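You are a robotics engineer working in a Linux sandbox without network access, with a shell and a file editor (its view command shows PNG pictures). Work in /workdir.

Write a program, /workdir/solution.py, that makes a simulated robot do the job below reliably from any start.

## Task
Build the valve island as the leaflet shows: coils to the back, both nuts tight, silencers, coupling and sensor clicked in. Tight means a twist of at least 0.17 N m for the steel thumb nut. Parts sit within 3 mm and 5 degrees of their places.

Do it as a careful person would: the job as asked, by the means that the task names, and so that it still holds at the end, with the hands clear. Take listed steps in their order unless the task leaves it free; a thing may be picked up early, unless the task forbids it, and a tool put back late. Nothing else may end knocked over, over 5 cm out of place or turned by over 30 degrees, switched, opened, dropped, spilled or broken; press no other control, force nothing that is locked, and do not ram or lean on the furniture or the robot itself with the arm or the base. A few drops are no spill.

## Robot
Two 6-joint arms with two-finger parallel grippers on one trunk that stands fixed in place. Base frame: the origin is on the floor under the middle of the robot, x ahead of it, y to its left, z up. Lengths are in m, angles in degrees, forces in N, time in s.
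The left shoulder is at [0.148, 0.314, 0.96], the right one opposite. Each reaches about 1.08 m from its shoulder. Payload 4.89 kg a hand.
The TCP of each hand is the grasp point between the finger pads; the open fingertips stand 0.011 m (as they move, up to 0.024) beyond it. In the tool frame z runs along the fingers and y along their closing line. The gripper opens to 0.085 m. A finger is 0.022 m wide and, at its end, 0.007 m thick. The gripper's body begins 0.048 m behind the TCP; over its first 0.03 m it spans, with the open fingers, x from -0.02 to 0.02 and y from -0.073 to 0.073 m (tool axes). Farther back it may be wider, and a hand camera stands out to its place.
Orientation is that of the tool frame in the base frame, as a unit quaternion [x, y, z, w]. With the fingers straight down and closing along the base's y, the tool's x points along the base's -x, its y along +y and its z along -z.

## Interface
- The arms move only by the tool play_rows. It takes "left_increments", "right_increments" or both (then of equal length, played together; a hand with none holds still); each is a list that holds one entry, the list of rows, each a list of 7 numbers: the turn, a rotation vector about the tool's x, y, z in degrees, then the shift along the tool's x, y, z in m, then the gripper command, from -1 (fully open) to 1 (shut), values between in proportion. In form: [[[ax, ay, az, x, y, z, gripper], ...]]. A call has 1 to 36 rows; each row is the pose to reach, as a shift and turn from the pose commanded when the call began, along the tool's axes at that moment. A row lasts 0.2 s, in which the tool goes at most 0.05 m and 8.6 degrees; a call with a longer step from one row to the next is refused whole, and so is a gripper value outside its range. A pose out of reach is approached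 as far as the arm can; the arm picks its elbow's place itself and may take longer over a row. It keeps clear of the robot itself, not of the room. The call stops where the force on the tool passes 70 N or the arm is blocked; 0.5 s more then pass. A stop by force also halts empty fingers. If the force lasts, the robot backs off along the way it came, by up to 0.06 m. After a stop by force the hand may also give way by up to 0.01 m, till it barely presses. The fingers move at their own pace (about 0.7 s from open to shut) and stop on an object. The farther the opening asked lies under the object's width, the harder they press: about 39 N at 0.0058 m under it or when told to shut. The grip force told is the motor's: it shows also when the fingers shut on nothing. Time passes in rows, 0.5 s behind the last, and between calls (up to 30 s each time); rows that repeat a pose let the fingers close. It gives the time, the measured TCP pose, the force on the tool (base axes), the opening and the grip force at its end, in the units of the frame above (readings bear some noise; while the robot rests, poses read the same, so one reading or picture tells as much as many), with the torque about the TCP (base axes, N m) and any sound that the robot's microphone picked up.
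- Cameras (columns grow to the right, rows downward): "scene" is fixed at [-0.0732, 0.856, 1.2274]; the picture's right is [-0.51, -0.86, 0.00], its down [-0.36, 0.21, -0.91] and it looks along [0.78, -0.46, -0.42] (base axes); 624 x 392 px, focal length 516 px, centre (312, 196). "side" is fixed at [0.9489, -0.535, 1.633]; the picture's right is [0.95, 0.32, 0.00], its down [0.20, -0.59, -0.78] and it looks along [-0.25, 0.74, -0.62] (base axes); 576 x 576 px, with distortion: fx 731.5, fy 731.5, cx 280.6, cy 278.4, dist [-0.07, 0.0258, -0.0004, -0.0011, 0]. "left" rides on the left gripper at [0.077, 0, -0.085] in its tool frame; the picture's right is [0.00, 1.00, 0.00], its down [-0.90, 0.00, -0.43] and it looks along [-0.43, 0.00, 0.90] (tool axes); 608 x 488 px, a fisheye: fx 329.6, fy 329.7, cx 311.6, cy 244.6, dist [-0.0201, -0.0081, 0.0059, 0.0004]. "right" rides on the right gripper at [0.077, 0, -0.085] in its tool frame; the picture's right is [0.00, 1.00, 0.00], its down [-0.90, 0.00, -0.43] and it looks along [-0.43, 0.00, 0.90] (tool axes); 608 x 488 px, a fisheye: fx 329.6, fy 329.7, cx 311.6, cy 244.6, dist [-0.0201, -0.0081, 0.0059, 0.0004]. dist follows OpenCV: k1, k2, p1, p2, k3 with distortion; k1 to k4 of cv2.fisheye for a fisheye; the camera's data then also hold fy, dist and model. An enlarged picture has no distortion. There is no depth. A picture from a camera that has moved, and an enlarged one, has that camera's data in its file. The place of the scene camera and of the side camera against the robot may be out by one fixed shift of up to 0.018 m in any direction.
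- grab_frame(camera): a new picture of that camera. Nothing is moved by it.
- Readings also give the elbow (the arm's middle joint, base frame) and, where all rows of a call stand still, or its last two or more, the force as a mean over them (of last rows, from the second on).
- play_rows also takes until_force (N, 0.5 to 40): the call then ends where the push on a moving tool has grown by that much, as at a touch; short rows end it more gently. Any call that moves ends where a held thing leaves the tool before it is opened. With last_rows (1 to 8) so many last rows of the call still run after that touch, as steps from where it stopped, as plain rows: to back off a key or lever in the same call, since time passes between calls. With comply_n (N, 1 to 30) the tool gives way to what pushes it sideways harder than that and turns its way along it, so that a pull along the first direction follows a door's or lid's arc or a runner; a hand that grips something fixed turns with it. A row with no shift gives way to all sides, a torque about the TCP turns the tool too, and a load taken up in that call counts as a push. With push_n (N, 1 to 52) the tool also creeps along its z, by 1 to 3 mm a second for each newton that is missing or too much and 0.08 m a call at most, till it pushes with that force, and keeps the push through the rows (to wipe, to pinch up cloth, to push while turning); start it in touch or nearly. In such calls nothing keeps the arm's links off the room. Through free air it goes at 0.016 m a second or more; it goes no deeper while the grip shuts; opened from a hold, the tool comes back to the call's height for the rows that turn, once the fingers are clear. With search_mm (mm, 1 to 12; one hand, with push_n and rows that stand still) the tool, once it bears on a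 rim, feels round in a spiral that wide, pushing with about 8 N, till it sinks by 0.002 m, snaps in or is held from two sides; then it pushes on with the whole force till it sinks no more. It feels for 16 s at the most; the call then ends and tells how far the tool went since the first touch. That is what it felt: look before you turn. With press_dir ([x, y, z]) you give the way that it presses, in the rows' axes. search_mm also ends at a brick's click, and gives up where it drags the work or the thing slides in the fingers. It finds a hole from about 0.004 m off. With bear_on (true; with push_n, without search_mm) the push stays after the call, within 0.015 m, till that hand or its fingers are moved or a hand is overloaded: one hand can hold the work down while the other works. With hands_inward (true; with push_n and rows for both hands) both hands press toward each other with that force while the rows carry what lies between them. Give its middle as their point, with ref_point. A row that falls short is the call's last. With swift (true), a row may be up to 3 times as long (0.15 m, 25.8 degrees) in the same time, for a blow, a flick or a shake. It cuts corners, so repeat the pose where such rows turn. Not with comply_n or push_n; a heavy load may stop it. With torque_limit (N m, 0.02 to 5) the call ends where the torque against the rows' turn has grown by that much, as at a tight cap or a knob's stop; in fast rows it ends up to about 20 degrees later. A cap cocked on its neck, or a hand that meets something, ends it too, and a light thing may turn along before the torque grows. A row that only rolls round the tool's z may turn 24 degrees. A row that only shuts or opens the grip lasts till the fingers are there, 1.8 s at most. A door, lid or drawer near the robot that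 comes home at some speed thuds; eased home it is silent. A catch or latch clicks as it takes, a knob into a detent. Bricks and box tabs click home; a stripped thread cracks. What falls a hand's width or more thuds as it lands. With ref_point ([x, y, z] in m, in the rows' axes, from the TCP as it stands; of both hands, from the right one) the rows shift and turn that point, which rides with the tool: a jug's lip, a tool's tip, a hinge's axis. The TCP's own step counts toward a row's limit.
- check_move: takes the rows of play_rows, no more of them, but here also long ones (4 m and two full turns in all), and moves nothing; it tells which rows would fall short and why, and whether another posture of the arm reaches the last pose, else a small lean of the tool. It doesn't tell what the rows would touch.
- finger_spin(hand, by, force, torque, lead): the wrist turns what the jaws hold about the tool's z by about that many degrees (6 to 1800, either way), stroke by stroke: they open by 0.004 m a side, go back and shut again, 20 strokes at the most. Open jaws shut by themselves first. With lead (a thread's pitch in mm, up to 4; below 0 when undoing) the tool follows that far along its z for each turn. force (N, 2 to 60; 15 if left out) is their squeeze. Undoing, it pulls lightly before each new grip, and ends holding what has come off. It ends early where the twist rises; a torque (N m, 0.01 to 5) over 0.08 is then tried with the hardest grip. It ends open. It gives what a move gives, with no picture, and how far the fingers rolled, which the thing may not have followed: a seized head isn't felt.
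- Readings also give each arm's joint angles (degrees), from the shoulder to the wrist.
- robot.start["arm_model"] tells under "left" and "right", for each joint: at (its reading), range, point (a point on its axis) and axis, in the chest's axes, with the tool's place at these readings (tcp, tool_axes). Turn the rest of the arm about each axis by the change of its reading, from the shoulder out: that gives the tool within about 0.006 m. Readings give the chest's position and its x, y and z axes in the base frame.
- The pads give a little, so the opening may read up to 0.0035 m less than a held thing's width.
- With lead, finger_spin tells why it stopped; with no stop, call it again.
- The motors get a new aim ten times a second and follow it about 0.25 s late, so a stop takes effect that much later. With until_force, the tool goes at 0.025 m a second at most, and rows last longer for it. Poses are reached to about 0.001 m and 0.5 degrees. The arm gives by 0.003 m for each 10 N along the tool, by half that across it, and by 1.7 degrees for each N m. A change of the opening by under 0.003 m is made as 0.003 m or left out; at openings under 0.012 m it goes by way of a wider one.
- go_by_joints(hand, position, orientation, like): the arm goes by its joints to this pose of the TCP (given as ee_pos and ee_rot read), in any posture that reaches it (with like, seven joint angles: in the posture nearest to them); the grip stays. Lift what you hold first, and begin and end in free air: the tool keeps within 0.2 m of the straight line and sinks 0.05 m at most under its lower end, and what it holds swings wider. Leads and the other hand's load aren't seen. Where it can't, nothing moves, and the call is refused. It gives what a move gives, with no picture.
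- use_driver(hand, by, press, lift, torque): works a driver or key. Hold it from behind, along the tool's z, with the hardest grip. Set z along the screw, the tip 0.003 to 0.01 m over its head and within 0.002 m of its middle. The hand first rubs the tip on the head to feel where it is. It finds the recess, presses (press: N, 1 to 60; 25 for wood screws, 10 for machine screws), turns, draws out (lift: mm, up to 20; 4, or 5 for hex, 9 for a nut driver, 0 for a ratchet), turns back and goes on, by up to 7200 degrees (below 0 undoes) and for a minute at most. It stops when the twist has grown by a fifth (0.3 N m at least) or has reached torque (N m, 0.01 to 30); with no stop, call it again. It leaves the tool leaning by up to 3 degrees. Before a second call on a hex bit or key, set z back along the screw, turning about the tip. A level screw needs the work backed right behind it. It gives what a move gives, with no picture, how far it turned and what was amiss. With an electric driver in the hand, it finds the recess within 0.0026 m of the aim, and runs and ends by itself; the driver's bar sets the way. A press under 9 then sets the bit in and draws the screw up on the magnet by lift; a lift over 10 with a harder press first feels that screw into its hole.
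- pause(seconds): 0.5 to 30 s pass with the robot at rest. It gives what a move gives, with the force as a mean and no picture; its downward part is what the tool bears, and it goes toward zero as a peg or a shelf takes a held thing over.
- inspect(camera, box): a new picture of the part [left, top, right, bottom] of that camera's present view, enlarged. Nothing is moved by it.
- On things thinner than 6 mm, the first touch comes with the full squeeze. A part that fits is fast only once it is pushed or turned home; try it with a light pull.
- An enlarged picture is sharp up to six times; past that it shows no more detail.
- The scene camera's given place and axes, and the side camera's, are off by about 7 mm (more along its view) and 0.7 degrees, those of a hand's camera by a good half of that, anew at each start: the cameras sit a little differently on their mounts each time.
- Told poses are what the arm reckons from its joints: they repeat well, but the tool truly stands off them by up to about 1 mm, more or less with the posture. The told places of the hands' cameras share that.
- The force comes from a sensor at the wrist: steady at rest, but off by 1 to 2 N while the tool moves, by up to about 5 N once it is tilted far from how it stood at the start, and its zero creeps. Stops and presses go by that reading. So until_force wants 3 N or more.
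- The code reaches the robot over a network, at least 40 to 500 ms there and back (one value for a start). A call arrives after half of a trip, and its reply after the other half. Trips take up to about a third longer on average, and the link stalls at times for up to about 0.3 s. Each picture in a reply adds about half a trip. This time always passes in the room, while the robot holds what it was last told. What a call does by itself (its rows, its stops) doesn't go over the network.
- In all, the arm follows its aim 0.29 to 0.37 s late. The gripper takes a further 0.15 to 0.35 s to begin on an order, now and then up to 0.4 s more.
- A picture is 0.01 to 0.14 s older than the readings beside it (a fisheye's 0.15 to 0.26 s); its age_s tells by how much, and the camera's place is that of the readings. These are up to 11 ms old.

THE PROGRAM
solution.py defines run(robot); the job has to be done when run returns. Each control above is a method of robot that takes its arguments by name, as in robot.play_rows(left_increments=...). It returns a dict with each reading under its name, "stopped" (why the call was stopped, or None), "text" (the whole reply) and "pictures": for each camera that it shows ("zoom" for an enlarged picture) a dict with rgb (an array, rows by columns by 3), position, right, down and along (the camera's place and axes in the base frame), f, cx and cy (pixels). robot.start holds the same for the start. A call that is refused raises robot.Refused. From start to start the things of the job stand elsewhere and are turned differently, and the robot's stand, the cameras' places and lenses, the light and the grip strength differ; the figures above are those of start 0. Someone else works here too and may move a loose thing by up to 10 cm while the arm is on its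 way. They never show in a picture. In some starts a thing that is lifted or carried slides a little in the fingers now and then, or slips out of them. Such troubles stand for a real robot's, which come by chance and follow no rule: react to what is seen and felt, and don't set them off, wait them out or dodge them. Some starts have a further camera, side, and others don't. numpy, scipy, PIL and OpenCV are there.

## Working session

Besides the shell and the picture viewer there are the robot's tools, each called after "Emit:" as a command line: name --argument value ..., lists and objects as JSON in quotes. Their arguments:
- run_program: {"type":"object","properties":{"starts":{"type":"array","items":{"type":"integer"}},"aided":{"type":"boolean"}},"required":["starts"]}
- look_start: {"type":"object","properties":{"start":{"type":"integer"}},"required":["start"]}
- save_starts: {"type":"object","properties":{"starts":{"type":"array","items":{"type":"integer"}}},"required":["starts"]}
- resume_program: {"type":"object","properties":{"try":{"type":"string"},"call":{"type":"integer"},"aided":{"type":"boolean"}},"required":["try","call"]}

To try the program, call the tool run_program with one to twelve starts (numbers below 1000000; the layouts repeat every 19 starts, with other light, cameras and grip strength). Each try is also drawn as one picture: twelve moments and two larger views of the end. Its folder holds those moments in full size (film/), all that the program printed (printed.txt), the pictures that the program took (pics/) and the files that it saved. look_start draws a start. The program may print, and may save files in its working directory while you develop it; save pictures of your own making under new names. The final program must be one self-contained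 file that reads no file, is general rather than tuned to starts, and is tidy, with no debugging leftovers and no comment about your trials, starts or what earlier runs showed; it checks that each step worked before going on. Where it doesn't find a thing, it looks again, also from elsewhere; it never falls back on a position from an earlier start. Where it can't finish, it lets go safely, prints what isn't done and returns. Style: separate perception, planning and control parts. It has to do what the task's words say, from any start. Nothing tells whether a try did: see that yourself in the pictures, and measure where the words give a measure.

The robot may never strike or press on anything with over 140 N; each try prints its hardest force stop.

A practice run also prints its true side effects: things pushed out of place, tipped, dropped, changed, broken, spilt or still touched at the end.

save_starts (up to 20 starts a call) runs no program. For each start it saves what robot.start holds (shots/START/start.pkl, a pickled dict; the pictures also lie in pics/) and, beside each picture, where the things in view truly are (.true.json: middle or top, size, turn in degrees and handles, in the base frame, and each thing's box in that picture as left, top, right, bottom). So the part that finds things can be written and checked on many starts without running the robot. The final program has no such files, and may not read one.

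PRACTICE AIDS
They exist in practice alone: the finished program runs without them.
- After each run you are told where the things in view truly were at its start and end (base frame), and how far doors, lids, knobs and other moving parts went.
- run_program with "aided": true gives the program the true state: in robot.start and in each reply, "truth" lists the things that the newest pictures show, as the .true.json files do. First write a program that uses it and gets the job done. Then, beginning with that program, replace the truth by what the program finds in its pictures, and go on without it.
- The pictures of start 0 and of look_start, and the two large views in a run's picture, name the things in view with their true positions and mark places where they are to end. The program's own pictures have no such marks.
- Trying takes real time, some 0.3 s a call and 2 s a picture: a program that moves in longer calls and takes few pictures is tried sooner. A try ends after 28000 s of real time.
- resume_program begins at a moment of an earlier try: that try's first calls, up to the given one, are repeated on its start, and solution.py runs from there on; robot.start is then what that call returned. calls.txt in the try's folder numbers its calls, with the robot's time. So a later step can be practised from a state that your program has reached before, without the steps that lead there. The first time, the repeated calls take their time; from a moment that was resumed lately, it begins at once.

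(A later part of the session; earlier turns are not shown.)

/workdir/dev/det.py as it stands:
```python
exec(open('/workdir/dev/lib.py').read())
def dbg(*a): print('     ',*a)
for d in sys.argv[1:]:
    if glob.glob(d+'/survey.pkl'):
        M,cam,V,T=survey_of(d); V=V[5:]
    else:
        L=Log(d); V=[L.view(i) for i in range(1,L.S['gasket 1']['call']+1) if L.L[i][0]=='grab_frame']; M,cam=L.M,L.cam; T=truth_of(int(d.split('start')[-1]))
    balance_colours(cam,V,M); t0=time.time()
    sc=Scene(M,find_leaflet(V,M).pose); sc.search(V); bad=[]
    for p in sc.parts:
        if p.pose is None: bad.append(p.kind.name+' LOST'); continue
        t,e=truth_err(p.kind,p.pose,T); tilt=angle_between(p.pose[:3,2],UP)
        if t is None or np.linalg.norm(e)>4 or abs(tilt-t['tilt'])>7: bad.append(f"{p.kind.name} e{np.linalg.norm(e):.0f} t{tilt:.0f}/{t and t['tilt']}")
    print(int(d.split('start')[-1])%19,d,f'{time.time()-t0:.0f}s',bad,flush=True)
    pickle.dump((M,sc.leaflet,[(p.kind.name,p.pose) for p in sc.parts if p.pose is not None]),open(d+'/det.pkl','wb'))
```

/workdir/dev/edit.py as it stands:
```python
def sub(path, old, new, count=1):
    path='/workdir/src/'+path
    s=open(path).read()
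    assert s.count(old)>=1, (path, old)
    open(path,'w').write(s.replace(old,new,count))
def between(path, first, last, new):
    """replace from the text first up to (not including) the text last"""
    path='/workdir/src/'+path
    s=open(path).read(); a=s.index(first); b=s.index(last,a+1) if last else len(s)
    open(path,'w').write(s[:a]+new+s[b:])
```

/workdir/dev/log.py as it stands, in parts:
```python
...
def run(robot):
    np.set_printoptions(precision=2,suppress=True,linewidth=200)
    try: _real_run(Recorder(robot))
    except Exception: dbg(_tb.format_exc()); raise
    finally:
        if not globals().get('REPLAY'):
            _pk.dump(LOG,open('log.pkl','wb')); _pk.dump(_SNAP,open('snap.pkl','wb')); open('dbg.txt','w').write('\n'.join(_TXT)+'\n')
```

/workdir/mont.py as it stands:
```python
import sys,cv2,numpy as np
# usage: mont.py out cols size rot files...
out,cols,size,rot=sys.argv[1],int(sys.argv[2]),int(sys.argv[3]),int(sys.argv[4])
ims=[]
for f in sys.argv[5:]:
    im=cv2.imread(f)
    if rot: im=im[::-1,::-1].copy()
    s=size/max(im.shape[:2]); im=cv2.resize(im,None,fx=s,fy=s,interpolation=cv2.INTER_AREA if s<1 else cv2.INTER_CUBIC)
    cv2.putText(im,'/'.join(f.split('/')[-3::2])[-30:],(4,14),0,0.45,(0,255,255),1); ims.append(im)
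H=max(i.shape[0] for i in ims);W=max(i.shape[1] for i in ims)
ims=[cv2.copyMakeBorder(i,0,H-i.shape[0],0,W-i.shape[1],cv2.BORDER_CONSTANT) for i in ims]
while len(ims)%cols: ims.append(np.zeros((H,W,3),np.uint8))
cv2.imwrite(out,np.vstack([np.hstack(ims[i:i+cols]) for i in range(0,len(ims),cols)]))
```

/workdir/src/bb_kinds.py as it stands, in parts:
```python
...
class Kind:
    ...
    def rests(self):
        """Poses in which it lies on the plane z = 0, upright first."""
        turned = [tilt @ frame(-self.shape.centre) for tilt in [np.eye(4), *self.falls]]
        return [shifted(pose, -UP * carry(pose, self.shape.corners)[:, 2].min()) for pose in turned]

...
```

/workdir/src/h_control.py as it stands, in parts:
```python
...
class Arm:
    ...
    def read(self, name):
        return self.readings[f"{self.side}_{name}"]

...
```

Emit:
run_program --starts '[1008,1009,1011,1016,1021,1022,1023,1025]' --aided true

```text
start 1008: the program crashed; ended at 66 s after 35 calls; force stops 0; side effects: none; picture: runs/013_start1008/film.png
truly, at the start (base frame, m): valve gasket middle [0.483, 0.503, 0.722], turned -60.0 degrees; blue valve middle [0.724, 0.318, 0.74], turned 43.0 degrees; valve gasket middle [0.559, 0.447, 0.736], turned -29.0 degrees; red valve middle [0.439, 0.577, 0.74], turned -133.0 degrees; valve gasket middle [0.59, 0.404, 0.736], turned -45.0 degrees; yellow valve middle [0.996, 0.454, 0.74], turned -140.0 degrees; valve gasket middle [0.666, 0.357, 0.722], turned -37.0 degrees; green valve middle [0.582, 0.854, 0.74], turned -39.0 degrees; hold down bar middle [0.742, 0.571, 0.725], turned -50.0 degrees; steel thumb nut middle [0.793, 0.244, 0.728], turned -161.0 degrees; steel thumb nut middle [0.812, 0.3, 0.728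], turned 41.0 degrees; exhaust silencer middle [0.784, 0.33, 0.741], turned 104.0 degrees; exhaust silencer middle [0.934, 0.331, 0.741], turned -123.0 degrees; supply coupling middle [0.435, 0.668, 0.739], turned -122.0 degrees; pressure sensor middle [0.503, 0.633, 0.742], turned 18.0 degrees; clamp arm middle [0.308, 0.725, 0.727], turned -45.0 degrees
truly, at the end (base frame, m): valve gasket middle [0.483, 0.503, 0.722], turned -60.0 degrees; blue valve middle [0.724, 0.318, 0.74], turned 43.0 degrees; valve gasket middle [0.559, 0.447, 0.736], turned -29.0 degrees; red valve middle [0.439, 0.577, 0.74], turned -133.0 degrees; valve gasket middle [0.59, 0.404, 0.736], turned -45.0 degrees; yellow valve middle [0.996, 0.454, 0.74], turned -140.0 degrees; valve gasket middle [0.666, 0.357, 0.722], turned -37.0 degrees; green valve middle [0.582, 0.854, 0.74], turned -39.0 degrees; hold down bar middle [0.742, 0.571, 0.725], turned -50.0 degrees; steel thumb nut middle [0.793, 0.244, 0.728], turned -161.0 degrees; steel thumb nut middle [0.812, 0.3, 0.728], turned 41.0 degrees; exhaust silencer middle [0.784, 0.33, 0.741], turned 104.0 degrees; exhaust silencer middle [0.934, 0.331, 0.741], turned -123.0 degrees; supply coupling middle [0.435, 0.668, 0.739], turned -122.0 degrees; pressure sensor middle [0.503, 0.633, 0.742], turned 18.0 degrees; leaflet middle [0.824, 0.687, 0.863], turned -47.0 degrees
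Traceback (most recent call last):
  File "solution.py", line 2207, in run
    try: _real_run(Recorder(robot))
         ~~~~~~~~~^^^^^^^^^^^^^^^^^
  File "solution.py", line 2139, in run
    fitter.build(steps)
    ~~~~~~~~~~~~^^^^^^^
  File "solution.py", line 2119, in build
    self.get_bearings()
    ~~~~~~~~~~~~~~~~~^^
  File "solution.py", line 1716, in get_bearings
    self.scene.search(survey)
    ~~~~~~~~~~~~~~~~~^^^^^^^^
  File "solution.py", line 1047, in search
    fits = self.candidates(kind, top, floors, known, len(lost), thorough)
  File "solution.py", line 1055, in candidates
    found = distinct(kind, resting_fits(kind, kind.rests[:1], top, floors, known, count), self.manifold, known)
  File "solution.py", line 989, in distinct
    for fit in sorted(fits, key=lambda fit: -fit.rating):
               ~~~~~~^^^^^^^^^^^^^^^^^^^^^^^^^^^^^^^^^^^
  File "solution.py", line 974, in resting_fits
    for way in [rest] + kind.rests[:1] * (kind.shape.is_round and rest[2, 2] < 0.9):
                        ~~~~~~~~~~~~~~~^~~~~~~~~~~~~~~~~~~~~~~~~~~~~~~~~~~~~~~~~~~~
TypeError: can't multiply sequence by non-int of type 'numpy.bool'

start 1009: the program crashed; ended at 65 s after 35 calls; force stops 0; side effects: none; picture: runs/013_start1009/film.png
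truly, at the start (base frame, m): valve gasket middle [0.511, 0.508, 0.724], turned -57.0 degrees; blue valve middle [0.783, 0.267, 0.74], turned 140.0 degrees; valve gasket middle [0.545, 0.437, 0.736], turned -38.0 degrees; red valve middle [0.378, 0.594, 0.74], turned -128.0 degrees; valve gasket middle [0.594, 0.411, 0.736], turned -51.0 degrees; yellow valve middle [0.687, 0.311, 0.74], turned 156.0 degrees; valve gasket middle [0.618, 0.332, 0.724], turned -63.0 degrees; green valve middle [0.444, 0.638, 0.74], turned 167.0 degrees; hold down bar middle [0.731, 0.59, 0.725], turned -40.0 degrees; steel thumb nut middle [0.777, 0.189, 0.728], turned 62.0 degrees; steel thumb nut middle [1.013, 0.51, 0.728], turned 4.0 degrees; exhaust silencer middle [0.908, 0.274, 0.741], turned -20.0 degrees; exhaust silencer middle [0.706, 0.386, 0.741], turned 142.0 degrees; supply coupling middle [0.436, 0.786, 0.739], turned 123.0 degrees; pressure sensor middle [0.546, 0.804, 0.742], turned -138.0 degrees; clamp arm middle [0.308, 0.725, 0.727], turned -45.0 degrees
truly, at the end (base frame, m): valve gasket middle [0.511, 0.508, 0.724], turned -57.0 degrees; blue valve middle [0.783, 0.267, 0.74], turned 140.0 degrees; valve gasket middle [0.545, 0.437, 0.736], turned -38.0 degrees; red valve middle [0.378, 0.594, 0.74], turned -128.0 degrees; valve gasket middle [0.594, 0.411, 0.736], turned -51.0 degrees; yellow valve middle [0.687, 0.311, 0.74], turned 156.0 degrees; valve gasket middle [0.618, 0.332, 0.724], turned -63.0 degrees; green valve middle [0.444, 0.638, 0.74], turned 167.0 degrees; hold down bar middle [0.731, 0.59, 0.725], turned -40.0 degrees; steel thumb nut middle [0.777, 0.189, 0.728], turned 62.0 degrees; steel thumb nut middle [1.013, 0.51, 0.728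], turned 4.0 degrees; exhaust silencer middle [0.908, 0.274, 0.741], turned -20.0 degrees; exhaust silencer middle [0.706, 0.386, 0.741], turned 142.0 degrees; supply coupling middle [0.436, 0.786, 0.739], turned 123.0 degrees; pressure sensor middle [0.546, 0.804, 0.742], turned -138.0 degrees; leaflet middle [0.827, 0.681, 0.863], turned -44.0 degrees
Traceback (most recent call last):
  File "solution.py", line 2207, in run
    try: _real_run(Recorder(robot))
         ~~~~~~~~~^^^^^^^^^^^^^^^^^
  File "solution.py", line 2139, in run
    fitter.build(steps)
    ~~~~~~~~~~~~^^^^^^^
  File "solution.py", line 2119, in build
    self.get_bearings()
    ~~~~~~~~~~~~~~~~~^^
  File "solution.py", line 1716, in get_bearings
    self.scene.search(survey)
    ~~~~~~~~~~~~~~~~~^^^^^^^^
  File "solution.py", line 1047, in search
    fits = self.candidates(kind, top, floors, known, len(lost), thorough)
  File "solution.py", line 1055, in candidates
    found = distinct(kind, resting_fits(kind, kind.rests[:1], top, floors, known, count), self.manifold, known)
  File "solution.py", line 989, in distinct
    for fit in sorted(fits, key=lambda fit: -fit.rating):
               ~~~~~~^^^^^^^^^^^^^^^^^^^^^^^^^^^^^^^^^^^
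  File "solution.py", line 974, in resting_fits
    for way in [rest] + kind.rests[:1] * (kind.shape.is_round and rest[2, 2] < 0.9):
                        ~~~~~~~~~~~~~~~^~~~~~~~~~~~~~~~~~~~~~~~~~~~~~~~~~~~~~~~~~~~
TypeError: can't multiply sequence by non-int of type 'numpy.bool'

start 1011: the program crashed; ended at 70 s after 35 calls; force stops 0; side effects: none; picture: runs/013_start1011/film.png
truly, at the start (base frame, m): valve gasket middle [0.447, 0.437, 0.725], turned -47.0 degrees; blue valve middle [0.716, 0.245, 0.74], turned -80.0 degrees; valve gasket middle [0.482, 0.369, 0.736], turned -52.0 degrees; red valve middle [0.38, 0.579, 0.74], turned -67.0 degrees; valve gasket middle [0.524, 0.338, 0.736], turned -49.0 degrees; yellow valve middle [0.634, 0.157, 0.74], turned 47.0 degrees; valve gasket middle [0.557, 0.253, 0.722], turned -58.0 degrees; green valve middle [0.359, 0.681, 0.74], turned -27.0 degrees; hold down bar middle [0.706, 0.519, 0.725], turned -46.0 degrees; steel thumb nut middle [0.816, 0.221, 0.728], turned 123.0 degrees; steel thumb nut middle [0.639, 0.519, 0.728], turned 88.0 degrees; exhaust silencer middle [0.59, 0.532, 0.749], turned 50.0 degrees; exhaust silencer middle [0.619, 0.322, 0.741], turned 128.0 degrees; supply coupling middle [0.394, 0.463, 0.739], turned -103.0 degrees; pressure sensor middle [0.426, 0.51, 0.742], turned 56.0 degrees; clamp arm middle [0.237, 0.654, 0.727], turned -45.0 degrees
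truly, at the end (base frame, m): valve gasket middle [0.447, 0.437, 0.725], turned -47.0 degrees; blue valve middle [0.716, 0.245, 0.74], turned -80.0 degrees; valve gasket middle [0.482, 0.369, 0.736], turned -52.0 degrees; red valve middle [0.38, 0.579, 0.74], turned -67.0 degrees; valve gasket middle [0.524, 0.338, 0.736], turned -49.0 degrees; yellow valve middle [0.634, 0.157, 0.74], turned 47.0 degrees; valve gasket middle [0.557, 0.253, 0.722], turned -58.0 degrees; green valve middle [0.359, 0.681, 0.74], turned -27.0 degrees; hold down bar middle [0.706, 0.519, 0.725], turned -46.0 degrees; steel thumb nut middle [0.816, 0.221, 0.728], turned 123.0 degrees; steel thumb nut middle [0.639, 0.519, 0.728], turned 88.0 degrees; exhaust silencer middle [0.59, 0.532, 0.749], turned 50.0 degrees; exhaust silencer middle [0.619, 0.322, 0.741], turned 128.0 degrees; supply coupling middle [0.394, 0.463, 0.739], turned -103.0 degrees; pressure sensor middle [0.426, 0.51, 0.742], turned 56.0 degrees; leaflet middle [0.789, 0.58, 0.863], turned -44.0 degrees
Traceback (most recent call last):
  File "solution.py", line 2207, in run
    try: _real_run(Recorder(robot))
         ~~~~~~~~~^^^^^^^^^^^^^^^^^
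  File "solution.py", line 2139, in run
    fitter.build(steps)
    ~~~~~~~~~~~~^^^^^^^
  File "solution.py", line 2119, in build
    self.get_bearings()
    ~~~~~~~~~~~~~~~~~^^
  File "solution.py", line 1716, in get_bearings
    self.scene.search(survey)
    ~~~~~~~~~~~~~~~~~^^^^^^^^
  File "solution.py", line 1047, in search
    fits = self.candidates(kind, top, floors, known, len(lost), thorough)
  File "solution.py", line 1055, in candidates
    found = distinct(kind, resting_fits(kind, kind.rests[:1], top, floors, known, count), self.manifold, known)
  File "solution.py", line 989, in distinct
    for fit in sorted(fits, key=lambda fit: -fit.rating):
               ~~~~~~^^^^^^^^^^^^^^^^^^^^^^^^^^^^^^^^^^^
  File "solution.py", line 974, in resting_fits
    for way in [rest] + kind.rests[:1] * (kind.shape.is_round and rest[2, 2] < 0.9):
                        ~~~~~~~~~~~~~~~^~~~~~~~~~~~~~~~~~~~~~~~~~~~~~~~~~~~~~~~~~~~
TypeError: can't multiply sequence by non-int of type 'numpy.bool'

start 1016: the program crashed; ended at 64 s after 35 calls; force stops 0; side effects: none; picture: runs/013_start1016/film.png
truly, at the start (base frame, m): valve gasket middle [0.507, 0.453, 0.732], turned -38.0 degrees; blue valve middle [1.03, 0.423, 0.74], turned 134.0 degrees; valve gasket middle [0.575, 0.463, 0.732], turned -44.0 degrees; red valve middle [0.48, 0.59, 0.74], turned 111.0 degrees; valve gasket middle [0.585, 0.399, 0.736], turned -51.0 degrees; yellow valve middle [0.809, 0.326, 0.74], turned -38.0 degrees; valve gasket middle [0.63, 0.374, 0.736], turned -28.0 degrees; green valve middle [0.424, 0.736, 0.74], turned -9.0 degrees; hold down bar middle [0.762, 0.585, 0.725], turned -45.0 degrees; steel thumb nut middle [0.819, 0.219, 0.728], turned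 -9.0 degrees; steel thumb nut middle [0.892, 0.278, 0.728], turned -118.0 degrees; exhaust silencer middle [0.697, 0.307, 0.741], turned 89.0 degrees; exhaust silencer middle [0.946, 0.325, 0.741], turned 64.0 degrees; supply coupling middle [0.753, 0.521, 0.747], turned -49.0 degrees; pressure sensor middle [0.524, 0.682, 0.742], turned 179.0 degrees; clamp arm middle [0.308, 0.725, 0.727], turned -45.0 degrees
truly, at the end (base frame, m): valve gasket middle [0.507, 0.453, 0.732], turned -38.0 degrees; blue valve middle [1.03, 0.423, 0.74], turned 134.0 degrees; valve gasket middle [0.575, 0.463, 0.732], turned -44.0 degrees; red valve middle [0.48, 0.59, 0.74], turned 111.0 degrees; valve gasket middle [0.585, 0.399, 0.736], turned -51.0 degrees; yellow valve middle [0.809, 0.326, 0.74], turned -38.0 degrees; valve gasket middle [0.63, 0.374, 0.736], turned -28.0 degrees; green valve middle [0.424, 0.736, 0.74], turned -9.0 degrees; hold down bar middle [0.762, 0.585, 0.725], turned -45.0 degrees; steel thumb nut middle [0.819, 0.219, 0.728], turned -9.0 degrees; steel thumb nut middle [0.892, 0.278, 0.728], turned -118.0 degrees; exhaust silencer middle [0.697, 0.307, 0.741], turned 89.0 degrees; exhaust silencer middle [0.946, 0.325, 0.741], turned 64.0 degrees; supply coupling middle [0.753, 0.521, 0.747], turned -49.0 degrees; pressure sensor middle [0.524, 0.682, 0.742], turned 179.0 degrees; leaflet middle [0.874, 0.626, 0.863], turned -47.0 degrees
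Traceback (most recent call last):
  File "solution.py", line 2207, in run
    try: _real_run(Recorder(robot))
         ~~~~~~~~~^^^^^^^^^^^^^^^^^
  File "solution.py", line 2139, in run
    fitter.build(steps)
    ~~~~~~~~~~~~^^^^^^^
  File "solution.py", line 2119, in build
    self.get_bearings()
    ~~~~~~~~~~~~~~~~~^^
  File "solution.py", line 1716, in get_bearings
    self.scene.search(survey)
    ~~~~~~~~~~~~~~~~~^^^^^^^^
  File "solution.py", line 1047, in search
    fits = self.candidates(kind, top, floors, known, len(lost), thorough)
  File "solution.py", line 1055, in candidates
    found = distinct(kind, resting_fits(kind, kind.rests[:1], top, floors, known, count), self.manifold, known)
  File "solution.py", line 989, in distinct
    for fit in sorted(fits, key=lambda fit: -fit.rating):
               ~~~~~~^^^^^^^^^^^^^^^^^^^^^^^^^^^^^^^^^^^
  File "solution.py", line 974, in resting_fits
    for way in [rest] + kind.rests[:1] * (kind.shape.is_round and rest[2, 2] < 0.9):
                        ~~~~~~~~~~~~~~~^~~~~~~~~~~~~~~~~~~~~~~~~~~~~~~~~~~~~~~~~~~~
TypeError: can't multiply sequence by non-int of type 'numpy.bool'

start 1021: the program crashed; ended at 71 s after 35 calls; force stops 0; side effects: none; picture: runs/013_start1021/film.png
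truly, at the start (base frame, m): valve gasket middle [0.468, 0.509, 0.722], turned -56.0 degrees; blue valve middle [0.858, 0.21, 0.74], turned -20.0 degrees; valve gasket middle [0.547, 0.438, 0.736], turned -36.0 degrees; red valve middle [0.381, 0.563, 0.74], turned -50.0 degrees; valve gasket middle [0.591, 0.405, 0.736], turned -42.0 degrees; yellow valve middle [0.79, 0.276, 0.74], turned 127.0 degrees; valve gasket middle [0.625, 0.366, 0.736], turned -45.0 degrees; green valve middle [0.451, 0.757, 0.74], turned -39.0 degrees; hold down bar middle [0.729, 0.561, 0.725], turned 136.0 degrees; steel thumb nut middle [0.696, 0.371, 0.728], turned -108.0 degrees; steel thumb nut middle [0.585, 0.313, 0.728], turned 157.0 degrees; exhaust silencer middle [0.677, 0.288, 0.741], turned -137.0 degrees; exhaust silencer middle [0.637, 0.301, 0.741], turned 71.0 degrees; supply coupling middle [0.501, 0.613, 0.739], turned 35.0 degrees; pressure sensor middle [0.559, 0.661, 0.742], turned -115.0 degrees; leaflet middle [0.773, 0.67, 0.863], turned -46.0 degrees
truly, at the end (base frame, m): valve gasket middle [0.468, 0.509, 0.722], turned -56.0 degrees; blue valve middle [0.858, 0.21, 0.74], turned -20.0 degrees; valve gasket middle [0.547, 0.438, 0.736], turned -36.0 degrees; red valve middle [0.381, 0.563, 0.74], turned -50.0 degrees; valve gasket middle [0.591, 0.405, 0.736], turned -42.0 degrees; yellow valve middle [0.79, 0.276, 0.74], turned 127.0 degrees; valve gasket middle [0.625, 0.366, 0.736], turned -45.0 degrees; green valve middle [0.451, 0.757, 0.74], turned -39.0 degrees; hold down bar middle [0.729, 0.561, 0.725], turned 136.0 degrees; steel thumb nut middle [0.696, 0.371, 0.728], turned -108.0 degrees; steel thumb nut middle [0.585, 0.313, 0.728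], turned 157.0 degrees; exhaust silencer middle [0.677, 0.288, 0.741], turned -137.0 degrees; exhaust silencer middle [0.637, 0.301, 0.741], turned 71.0 degrees; supply coupling middle [0.501, 0.613, 0.739], turned 35.0 degrees; pressure sensor middle [0.559, 0.661, 0.742], turned -115.0 degrees; leaflet middle [0.773, 0.67, 0.863], turned -46.0 degrees
Traceback (most recent call last):
  File "solution.py", line 2207, in run
    try: _real_run(Recorder(robot))
         ~~~~~~~~~^^^^^^^^^^^^^^^^^
  File "solution.py", line 2139, in run
    fitter.build(steps)
    ~~~~~~~~~~~~^^^^^^^
  File "solution.py", line 2119, in build
    self.get_bearings()
    ~~~~~~~~~~~~~~~~~^^
  File "solution.py", line 1716, in get_bearings
    self.scene.search(survey)
    ~~~~~~~~~~~~~~~~~^^^^^^^^
  File "solution.py", line 1047, in search
    fits = self.candidates(kind, top, floors, known, len(lost), thorough)
  File "solution.py", line 1055, in candidates
    found = distinct(kind, resting_fits(kind, kind.rests[:1], top, floors, known, count), self.manifold, known)
  File "solution.py", line 989, in distinct
    for fit in sorted(fits, key=lambda fit: -fit.rating):
               ~~~~~~^^^^^^^^^^^^^^^^^^^^^^^^^^^^^^^^^^^
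  File "solution.py", line 974, in resting_fits
    for way in [rest] + kind.rests[:1] * (kind.shape.is_round and rest[2, 2] < 0.9):
                        ~~~~~~~~~~~~~~~^~~~~~~~~~~~~~~~~~~~~~~~~~~~~~~~~~~~~~~~~~~~
TypeError: can't multiply sequence by non-int of type 'numpy.bool'

start 1022: the program crashed; ended at 78 s after 35 calls; force stops 0; side effects: none; picture: runs/013_start1022/film.png
truly, at the start (base frame, m): valve gasket middle [0.488, 0.469, 0.731], turned -53.0 degrees; blue valve middle [0.607, 0.303, 0.74], turned -137.0 degrees; valve gasket middle [0.553, 0.441, 0.736], turned -45.0 degrees; red valve middle [0.369, 0.661, 0.74], turned -146.0 degrees; valve gasket middle [0.583, 0.398, 0.736], turned -44.0 degrees; yellow valve middle [0.721, 0.247, 0.74], turned -102.0 degrees; valve gasket middle [0.626, 0.368, 0.736], turned -45.0 degrees; green valve middle [0.461, 0.612, 0.74], turned -101.0 degrees; hold down bar middle [0.723, 0.593, 0.725], turned 125.0 degrees; steel thumb nut middle [0.839, 0.243, 0.728], turned 97.0 degrees; steel thumb nut middle [0.801, 0.322, 0.728], turned 172.0 degrees; exhaust silencer middle [0.695, 0.392, 0.741], turned -52.0 degrees; exhaust silencer middle [0.723, 0.328, 0.741], turned 13.0 degrees; supply coupling middle [0.451, 0.503, 0.739], turned -33.0 degrees; pressure sensor middle [0.564, 0.848, 0.742], turned -99.0 degrees
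truly, at the end (base frame, m): valve gasket middle [0.488, 0.469, 0.731], turned -53.0 degrees; blue valve middle [0.607, 0.303, 0.74], turned -137.0 degrees; valve gasket middle [0.553, 0.441, 0.736], turned -45.0 degrees; red valve middle [0.369, 0.661, 0.74], turned -146.0 degrees; valve gasket middle [0.583, 0.398, 0.736], turned -44.0 degrees; yellow valve middle [0.721, 0.247, 0.74], turned -102.0 degrees; valve gasket middle [0.626, 0.368, 0.736], turned -45.0 degrees; green valve middle [0.461, 0.612, 0.74], turned -101.0 degrees; hold down bar middle [0.723, 0.593, 0.725], turned 125.0 degrees; steel thumb nut middle [0.839, 0.243, 0.728], turned 97.0 degrees; steel thumb nut middle [0.801, 0.322, 0.728], turned 172.0 degrees; exhaust silencer middle [0.695, 0.392, 0.741], turned -52.0 degrees; exhaust silencer middle [0.723, 0.328, 0.741], turned 13.0 degrees; supply coupling middle [0.451, 0.503, 0.739], turned -33.0 degrees; pressure sensor middle [0.564, 0.848, 0.742], turned -99.0 degrees; leaflet middle [0.849, 0.657, 0.863], turned -48.0 degrees
Traceback (most recent call last):
  File "solution.py", line 2207, in run
    try: _real_run(Recorder(robot))
         ~~~~~~~~~^^^^^^^^^^^^^^^^^
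  File "solution.py", line 2139, in run
    fitter.build(steps)
    ~~~~~~~~~~~~^^^^^^^
  File "solution.py", line 2119, in build
    self.get_bearings()
    ~~~~~~~~~~~~~~~~~^^
  File "solution.py", line 1716, in get_bearings
    self.scene.search(survey)
    ~~~~~~~~~~~~~~~~~^^^^^^^^
  File "solution.py", line 1047, in search
    fits = self.candidates(kind, top, floors, known, len(lost), thorough)
  File "solution.py", line 1055, in candidates
    found = distinct(kind, resting_fits(kind, kind.rests[:1], top, floors, known, count), self.manifold, known)
  File "solution.py", line 989, in distinct
    for fit in sorted(fits, key=lambda fit: -fit.rating):
               ~~~~~~^^^^^^^^^^^^^^^^^^^^^^^^^^^^^^^^^^^
  File "solution.py", line 974, in resting_fits
    for way in [rest] + kind.rests[:1] * (kind.shape.is_round and rest[2, 2] < 0.9):
                        ~~~~~~~~~~~~~~~^~~~~~~~~~~~~~~~~~~~~~~~~~~~~~~~~~~~~~~~~~~~
TypeError: can't multiply sequence by non-int of type 'numpy.bool'

start 1023: the program crashed; ended at 67 s after 35 calls; force stops 0; side effects: none; picture: runs/013_start1023/film.png
truly, at the start (base frame, m): valve gasket middle [0.49, 0.457, 0.732], turned -48.0 degrees; blue valve middle [0.865, 0.339, 0.74], turned -166.0 degrees; valve gasket middle [0.543, 0.435, 0.736], turned -51.0 degrees; red valve middle [0.497, 0.579, 0.74], turned -122.0 degrees; valve gasket middle [0.601, 0.414, 0.736], turned -43.0 degrees; yellow valve middle [0.71, 0.293, 0.74], turned 123.0 degrees; valve gasket middle [0.623, 0.364, 0.736], turned -41.0 degrees; green valve middle [0.473, 0.695, 0.74], turned 85.0 degrees; hold down bar middle [0.765, 0.562, 0.725], turned -41.0 degrees; steel thumb nut middle [0.71, 0.362, 0.728], turned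 -51.0 degrees; steel thumb nut middle [0.85, 0.263, 0.728], turned -180.0 degrees; exhaust silencer middle [1.05, 0.415, 0.741], turned -97.0 degrees; exhaust silencer middle [0.65, 0.301, 0.741], turned 162.0 degrees; supply coupling middle [0.599, 0.829, 0.739], turned -23.0 degrees; pressure sensor middle [0.582, 0.509, 0.742], turned -167.0 degrees; clamp arm middle [0.308, 0.725, 0.727], turned -45.0 degrees
truly, at the end (base frame, m): valve gasket middle [0.49, 0.457, 0.732], turned -48.0 degrees; blue valve middle [0.865, 0.339, 0.74], turned -166.0 degrees; valve gasket middle [0.543, 0.435, 0.736], turned -51.0 degrees; red valve middle [0.497, 0.579, 0.74], turned -122.0 degrees; valve gasket middle [0.601, 0.414, 0.736], turned -43.0 degrees; yellow valve middle [0.71, 0.293, 0.74], turned 123.0 degrees; valve gasket middle [0.623, 0.364, 0.736], turned -41.0 degrees; green valve middle [0.473, 0.695, 0.74], turned 85.0 degrees; hold down bar middle [0.765, 0.562, 0.725], turned -41.0 degrees; steel thumb nut middle [0.71, 0.362, 0.728], turned -51.0 degrees; steel thumb nut middle [0.85, 0.263, 0.728], turned -180.0 degrees; exhaust silencer middle [1.05, 0.415, 0.741], turned -97.0 degrees; exhaust silencer middle [0.65, 0.301, 0.741], turned 162.0 degrees; supply coupling middle [0.599, 0.829, 0.739], turned -23.0 degrees; pressure sensor middle [0.582, 0.509, 0.742], turned -167.0 degrees; leaflet middle [0.865, 0.637, 0.863], turned -46.0 degrees
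Traceback (most recent call last):
  File "solution.py", line 2207, in run
    try: _real_run(Recorder(robot))
         ~~~~~~~~~^^^^^^^^^^^^^^^^^
  File "solution.py", line 2139, in run
    fitter.build(steps)
    ~~~~~~~~~~~~^^^^^^^
  File "solution.py", line 2119, in build
    self.get_bearings()
    ~~~~~~~~~~~~~~~~~^^
  File "solution.py", line 1716, in get_bearings
    self.scene.search(survey)
    ~~~~~~~~~~~~~~~~~^^^^^^^^
  File "solution.py", line 1047, in search
    fits = self.candidates(kind, top, floors, known, len(lost), thorough)
  File "solution.py", line 1055, in candidates
    found = distinct(kind, resting_fits(kind, kind.rests[:1], top, floors, known, count), self.manifold, known)
  File "solution.py", line 989, in distinct
    for fit in sorted(fits, key=lambda fit: -fit.rating):
               ~~~~~~^^^^^^^^^^^^^^^^^^^^^^^^^^^^^^^^^^^
  File "solution.py", line 974, in resting_fits
    for way in [rest] + kind.rests[:1] * (kind.shape.is_round and rest[2, 2] < 0.9):
                        ~~~~~~~~~~~~~~~^~~~~~~~~~~~~~~~~~~~~~~~~~~~~~~~~~~~~~~~~~~~
TypeError: can't multiply sequence by non-int of type 'numpy.bool'

start 1025: the program crashed; ended at 67 s after 35 calls; force stops 0; side effects: none; picture: runs/013_start1025/film.png
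truly, at the start (base frame, m): valve gasket middle [0.525, 0.489, 0.736], turned -48.0 degrees; blue valve middle [0.77, 0.181, 0.74], turned 52.0 degrees; valve gasket middle [0.572, 0.456, 0.734], turned -50.0 degrees; red valve middle [0.479, 0.574, 0.74], turned 169.0 degrees; valve gasket middle [0.571, 0.392, 0.734], turned -52.0 degrees; yellow valve middle [0.752, 0.292, 0.74], turned 136.0 degrees; valve gasket middle [0.621, 0.364, 0.736], turned -48.0 degrees; green valve middle [0.425, 0.71, 0.74], turned -79.0 degrees; hold down bar middle [0.748, 0.582, 0.725], turned -34.0 degrees; steel thumb nut middle [0.845, 0.379, 0.728], turned 157.0 degrees; steel thumb nut middle [0.701, 0.367, 0.728], turned 110.0 degrees; exhaust silencer middle [0.87, 0.48, 0.741], turned -172.0 degrees; exhaust silencer middle [0.828, 0.271, 0.741], turned -165.0 degrees; supply coupling middle [0.626, 0.451, 0.739], turned 130.0 degrees; pressure sensor middle [0.335, 0.593, 0.742], turned 14.0 degrees; clamp arm middle [0.308, 0.725, 0.727], turned -45.0 degrees
truly, at the end (base frame, m): valve gasket middle [0.525, 0.489, 0.736], turned -48.0 degrees; blue valve middle [0.77, 0.181, 0.74], turned 52.0 degrees; valve gasket middle [0.572, 0.456, 0.734], turned -50.0 degrees; red valve middle [0.479, 0.574, 0.74], turned 169.0 degrees; valve gasket middle [0.571, 0.392, 0.734], turned -52.0 degrees; yellow valve middle [0.752, 0.292, 0.74], turned 136.0 degrees; valve gasket middle [0.621, 0.364, 0.736], turned -48.0 degrees; green valve middle [0.425, 0.71, 0.74], turned -79.0 degrees; hold down bar middle [0.748, 0.582, 0.725], turned -34.0 degrees; steel thumb nut middle [0.845, 0.379, 0.728], turned 157.0 degrees; steel thumb nut middle [0.701, 0.367, 0.728],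 turned 110.0 degrees; exhaust silencer middle [0.87, 0.48, 0.741], turned -172.0 degrees; exhaust silencer middle [0.828, 0.271, 0.741], turned -165.0 degrees; supply coupling middle [0.626, 0.451, 0.739], turned 130.0 degrees; pressure sensor middle [0.335, 0.593, 0.742], turned 14.0 degrees; leaflet middle [0.844, 0.667, 0.863], turned -45.0 degrees
Traceback (most recent call last):
  File "solution.py", line 2207, in run
    try: _real_run(Recorder(robot))
         ~~~~~~~~~^^^^^^^^^^^^^^^^^
  File "solution.py", line 2139, in run
    fitter.build(steps)
    ~~~~~~~~~~~~^^^^^^^
  File "solution.py", line 2119, in build
    self.get_bearings()
    ~~~~~~~~~~~~~~~~~^^
  File "solution.py", line 1716, in get_bearings
    self.scene.search(survey)
    ~~~~~~~~~~~~~~~~~^^^^^^^^
  File "solution.py", line 1047, in search
    fits = self.candidates(kind, top, floors, known, len(lost), thorough)
  File "solution.py", line 1055, in candidates
    found = distinct(kind, resting_fits(kind, kind.rests[:1], top, floors, known, count), self.manifold, known)
  File "solution.py", line 989, in distinct
    for fit in sorted(fits, key=lambda fit: -fit.rating):
               ~~~~~~^^^^^^^^^^^^^^^^^^^^^^^^^^^^^^^^^^^
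  File "solution.py", line 974, in resting_fits
    for way in [rest] + kind.rests[:1] * (kind.shape.is_round and rest[2, 2] < 0.9):
                        ~~~~~~~~~~~~~~~^~~~~~~~~~~~~~~~~~~~~~~~~~~~~~~~~~~~~~~~~~~~
TypeError: can't multiply sequence by non-int of type 'numpy.bool'
```

```bash
cd /workdir; python3 - <<'EOF'
exec(open('/workdir/dev/edit.py').read())
sub('d_find.py','for way in [rest] + kind.rests[:1] * (kind.shape.is_round and rest[2, 2] < 0.9):','for way in (rest, kind.rests[0]) if kind.shape.is_round and rest[2, 2] < 0.9 else (rest,):')
s=open('/workdir/dev/log.py').read()
s=s.replace("except Exception: dbg(_tb.format_exc()); raise","except Exception as e: dbg(_tb.format_exc()); print('CRASH',repr(e)[:100])")
open('/workdir/dev/log.py','w').write(s)
EOF
grep -h "^manifold" runs/013_*/dbg.txt | cut -c1-150; python3 mont.py /tmp/m.png 4 380 0 runs/013_*/k001_room.jpg;  export OMP_NUM_THREADS=1; (python3 dev/det.py runs/008_start192 & python3 dev/det.py runs/012_start1024; wait) | cut -c1-150
```

```text
manifold [684.8 508.5 754.1] yaw -45.1 tilt 0.0 [-3.08 -4.03  5.28] room 0.99 [-3.2  5.1 -1.5] yaw -0.1 tilt 0.4
manifold [684.4 507.8 753.6] yaw -45.2 tilt 0.0 [ -1.72  -2.07 -11.15] room 0.98 [ 2.5 10.7  1.3] yaw -0.1 tilt 0.1
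manifold [614.  437.7 753.8] yaw -45.1 tilt 0.0 [-0.26 -0.38  1.63] room 1.00 [  0.  -17.8   0.7] yaw 0.4 tilt 0.5
manifold [683.7 508.  753.3] yaw -44.9 tilt 0.0 [-0.01 -2.2  -4.17] room 0.98 [-1.8 17.3 -1.2] yaw 0.2 tilt 0.3
manifold [684.2 507.5 753.4] yaw -45.2 tilt 0.0 [ 2.51  1.23 -9.67] room 0.99 [-26.4  -2.7   6.7] yaw 0.5 tilt 0.5
manifold [684.3 507.5 753.6] yaw -45.1 tilt 0.0 [ 0.02 -2.29 -5.26] room 0.55 [ 14.4 -40.2  -0.6] yaw 0.4 tilt 3.6
manifold [684.4 507.6 753.7] yaw -45.1 tilt 0.0 [ 3.01  3.45 -1.35] room 0.99 [-6.3 -8.9 -6. ] yaw 0.5 tilt 0.8
manifold [684.4 507.4 753.8] yaw -44.8 tilt 0.0 [-0.83 -0.52  6.75] room 1.00 [  0.8  16.  -13.1] yaw -0.9 tilt 0.8
      search thumb nut False 0.09 [370.91 221.82 -32.56] yaw 0.39 tilt 0.00
      search thumb nut True 0.73 [231.7  230.35 -30.09] yaw -1.22 tilt 0.00
2 runs/008_start192 40s ['thumb nut e6 t0/0']
      search thumb nut True 0.68 [242.68 267.39 -22.44] yaw 10.16 tilt 86.08
17 runs/012_start1024 39s ['coupling e4 t0/0', 'thumb nut e10 t86/0']
```

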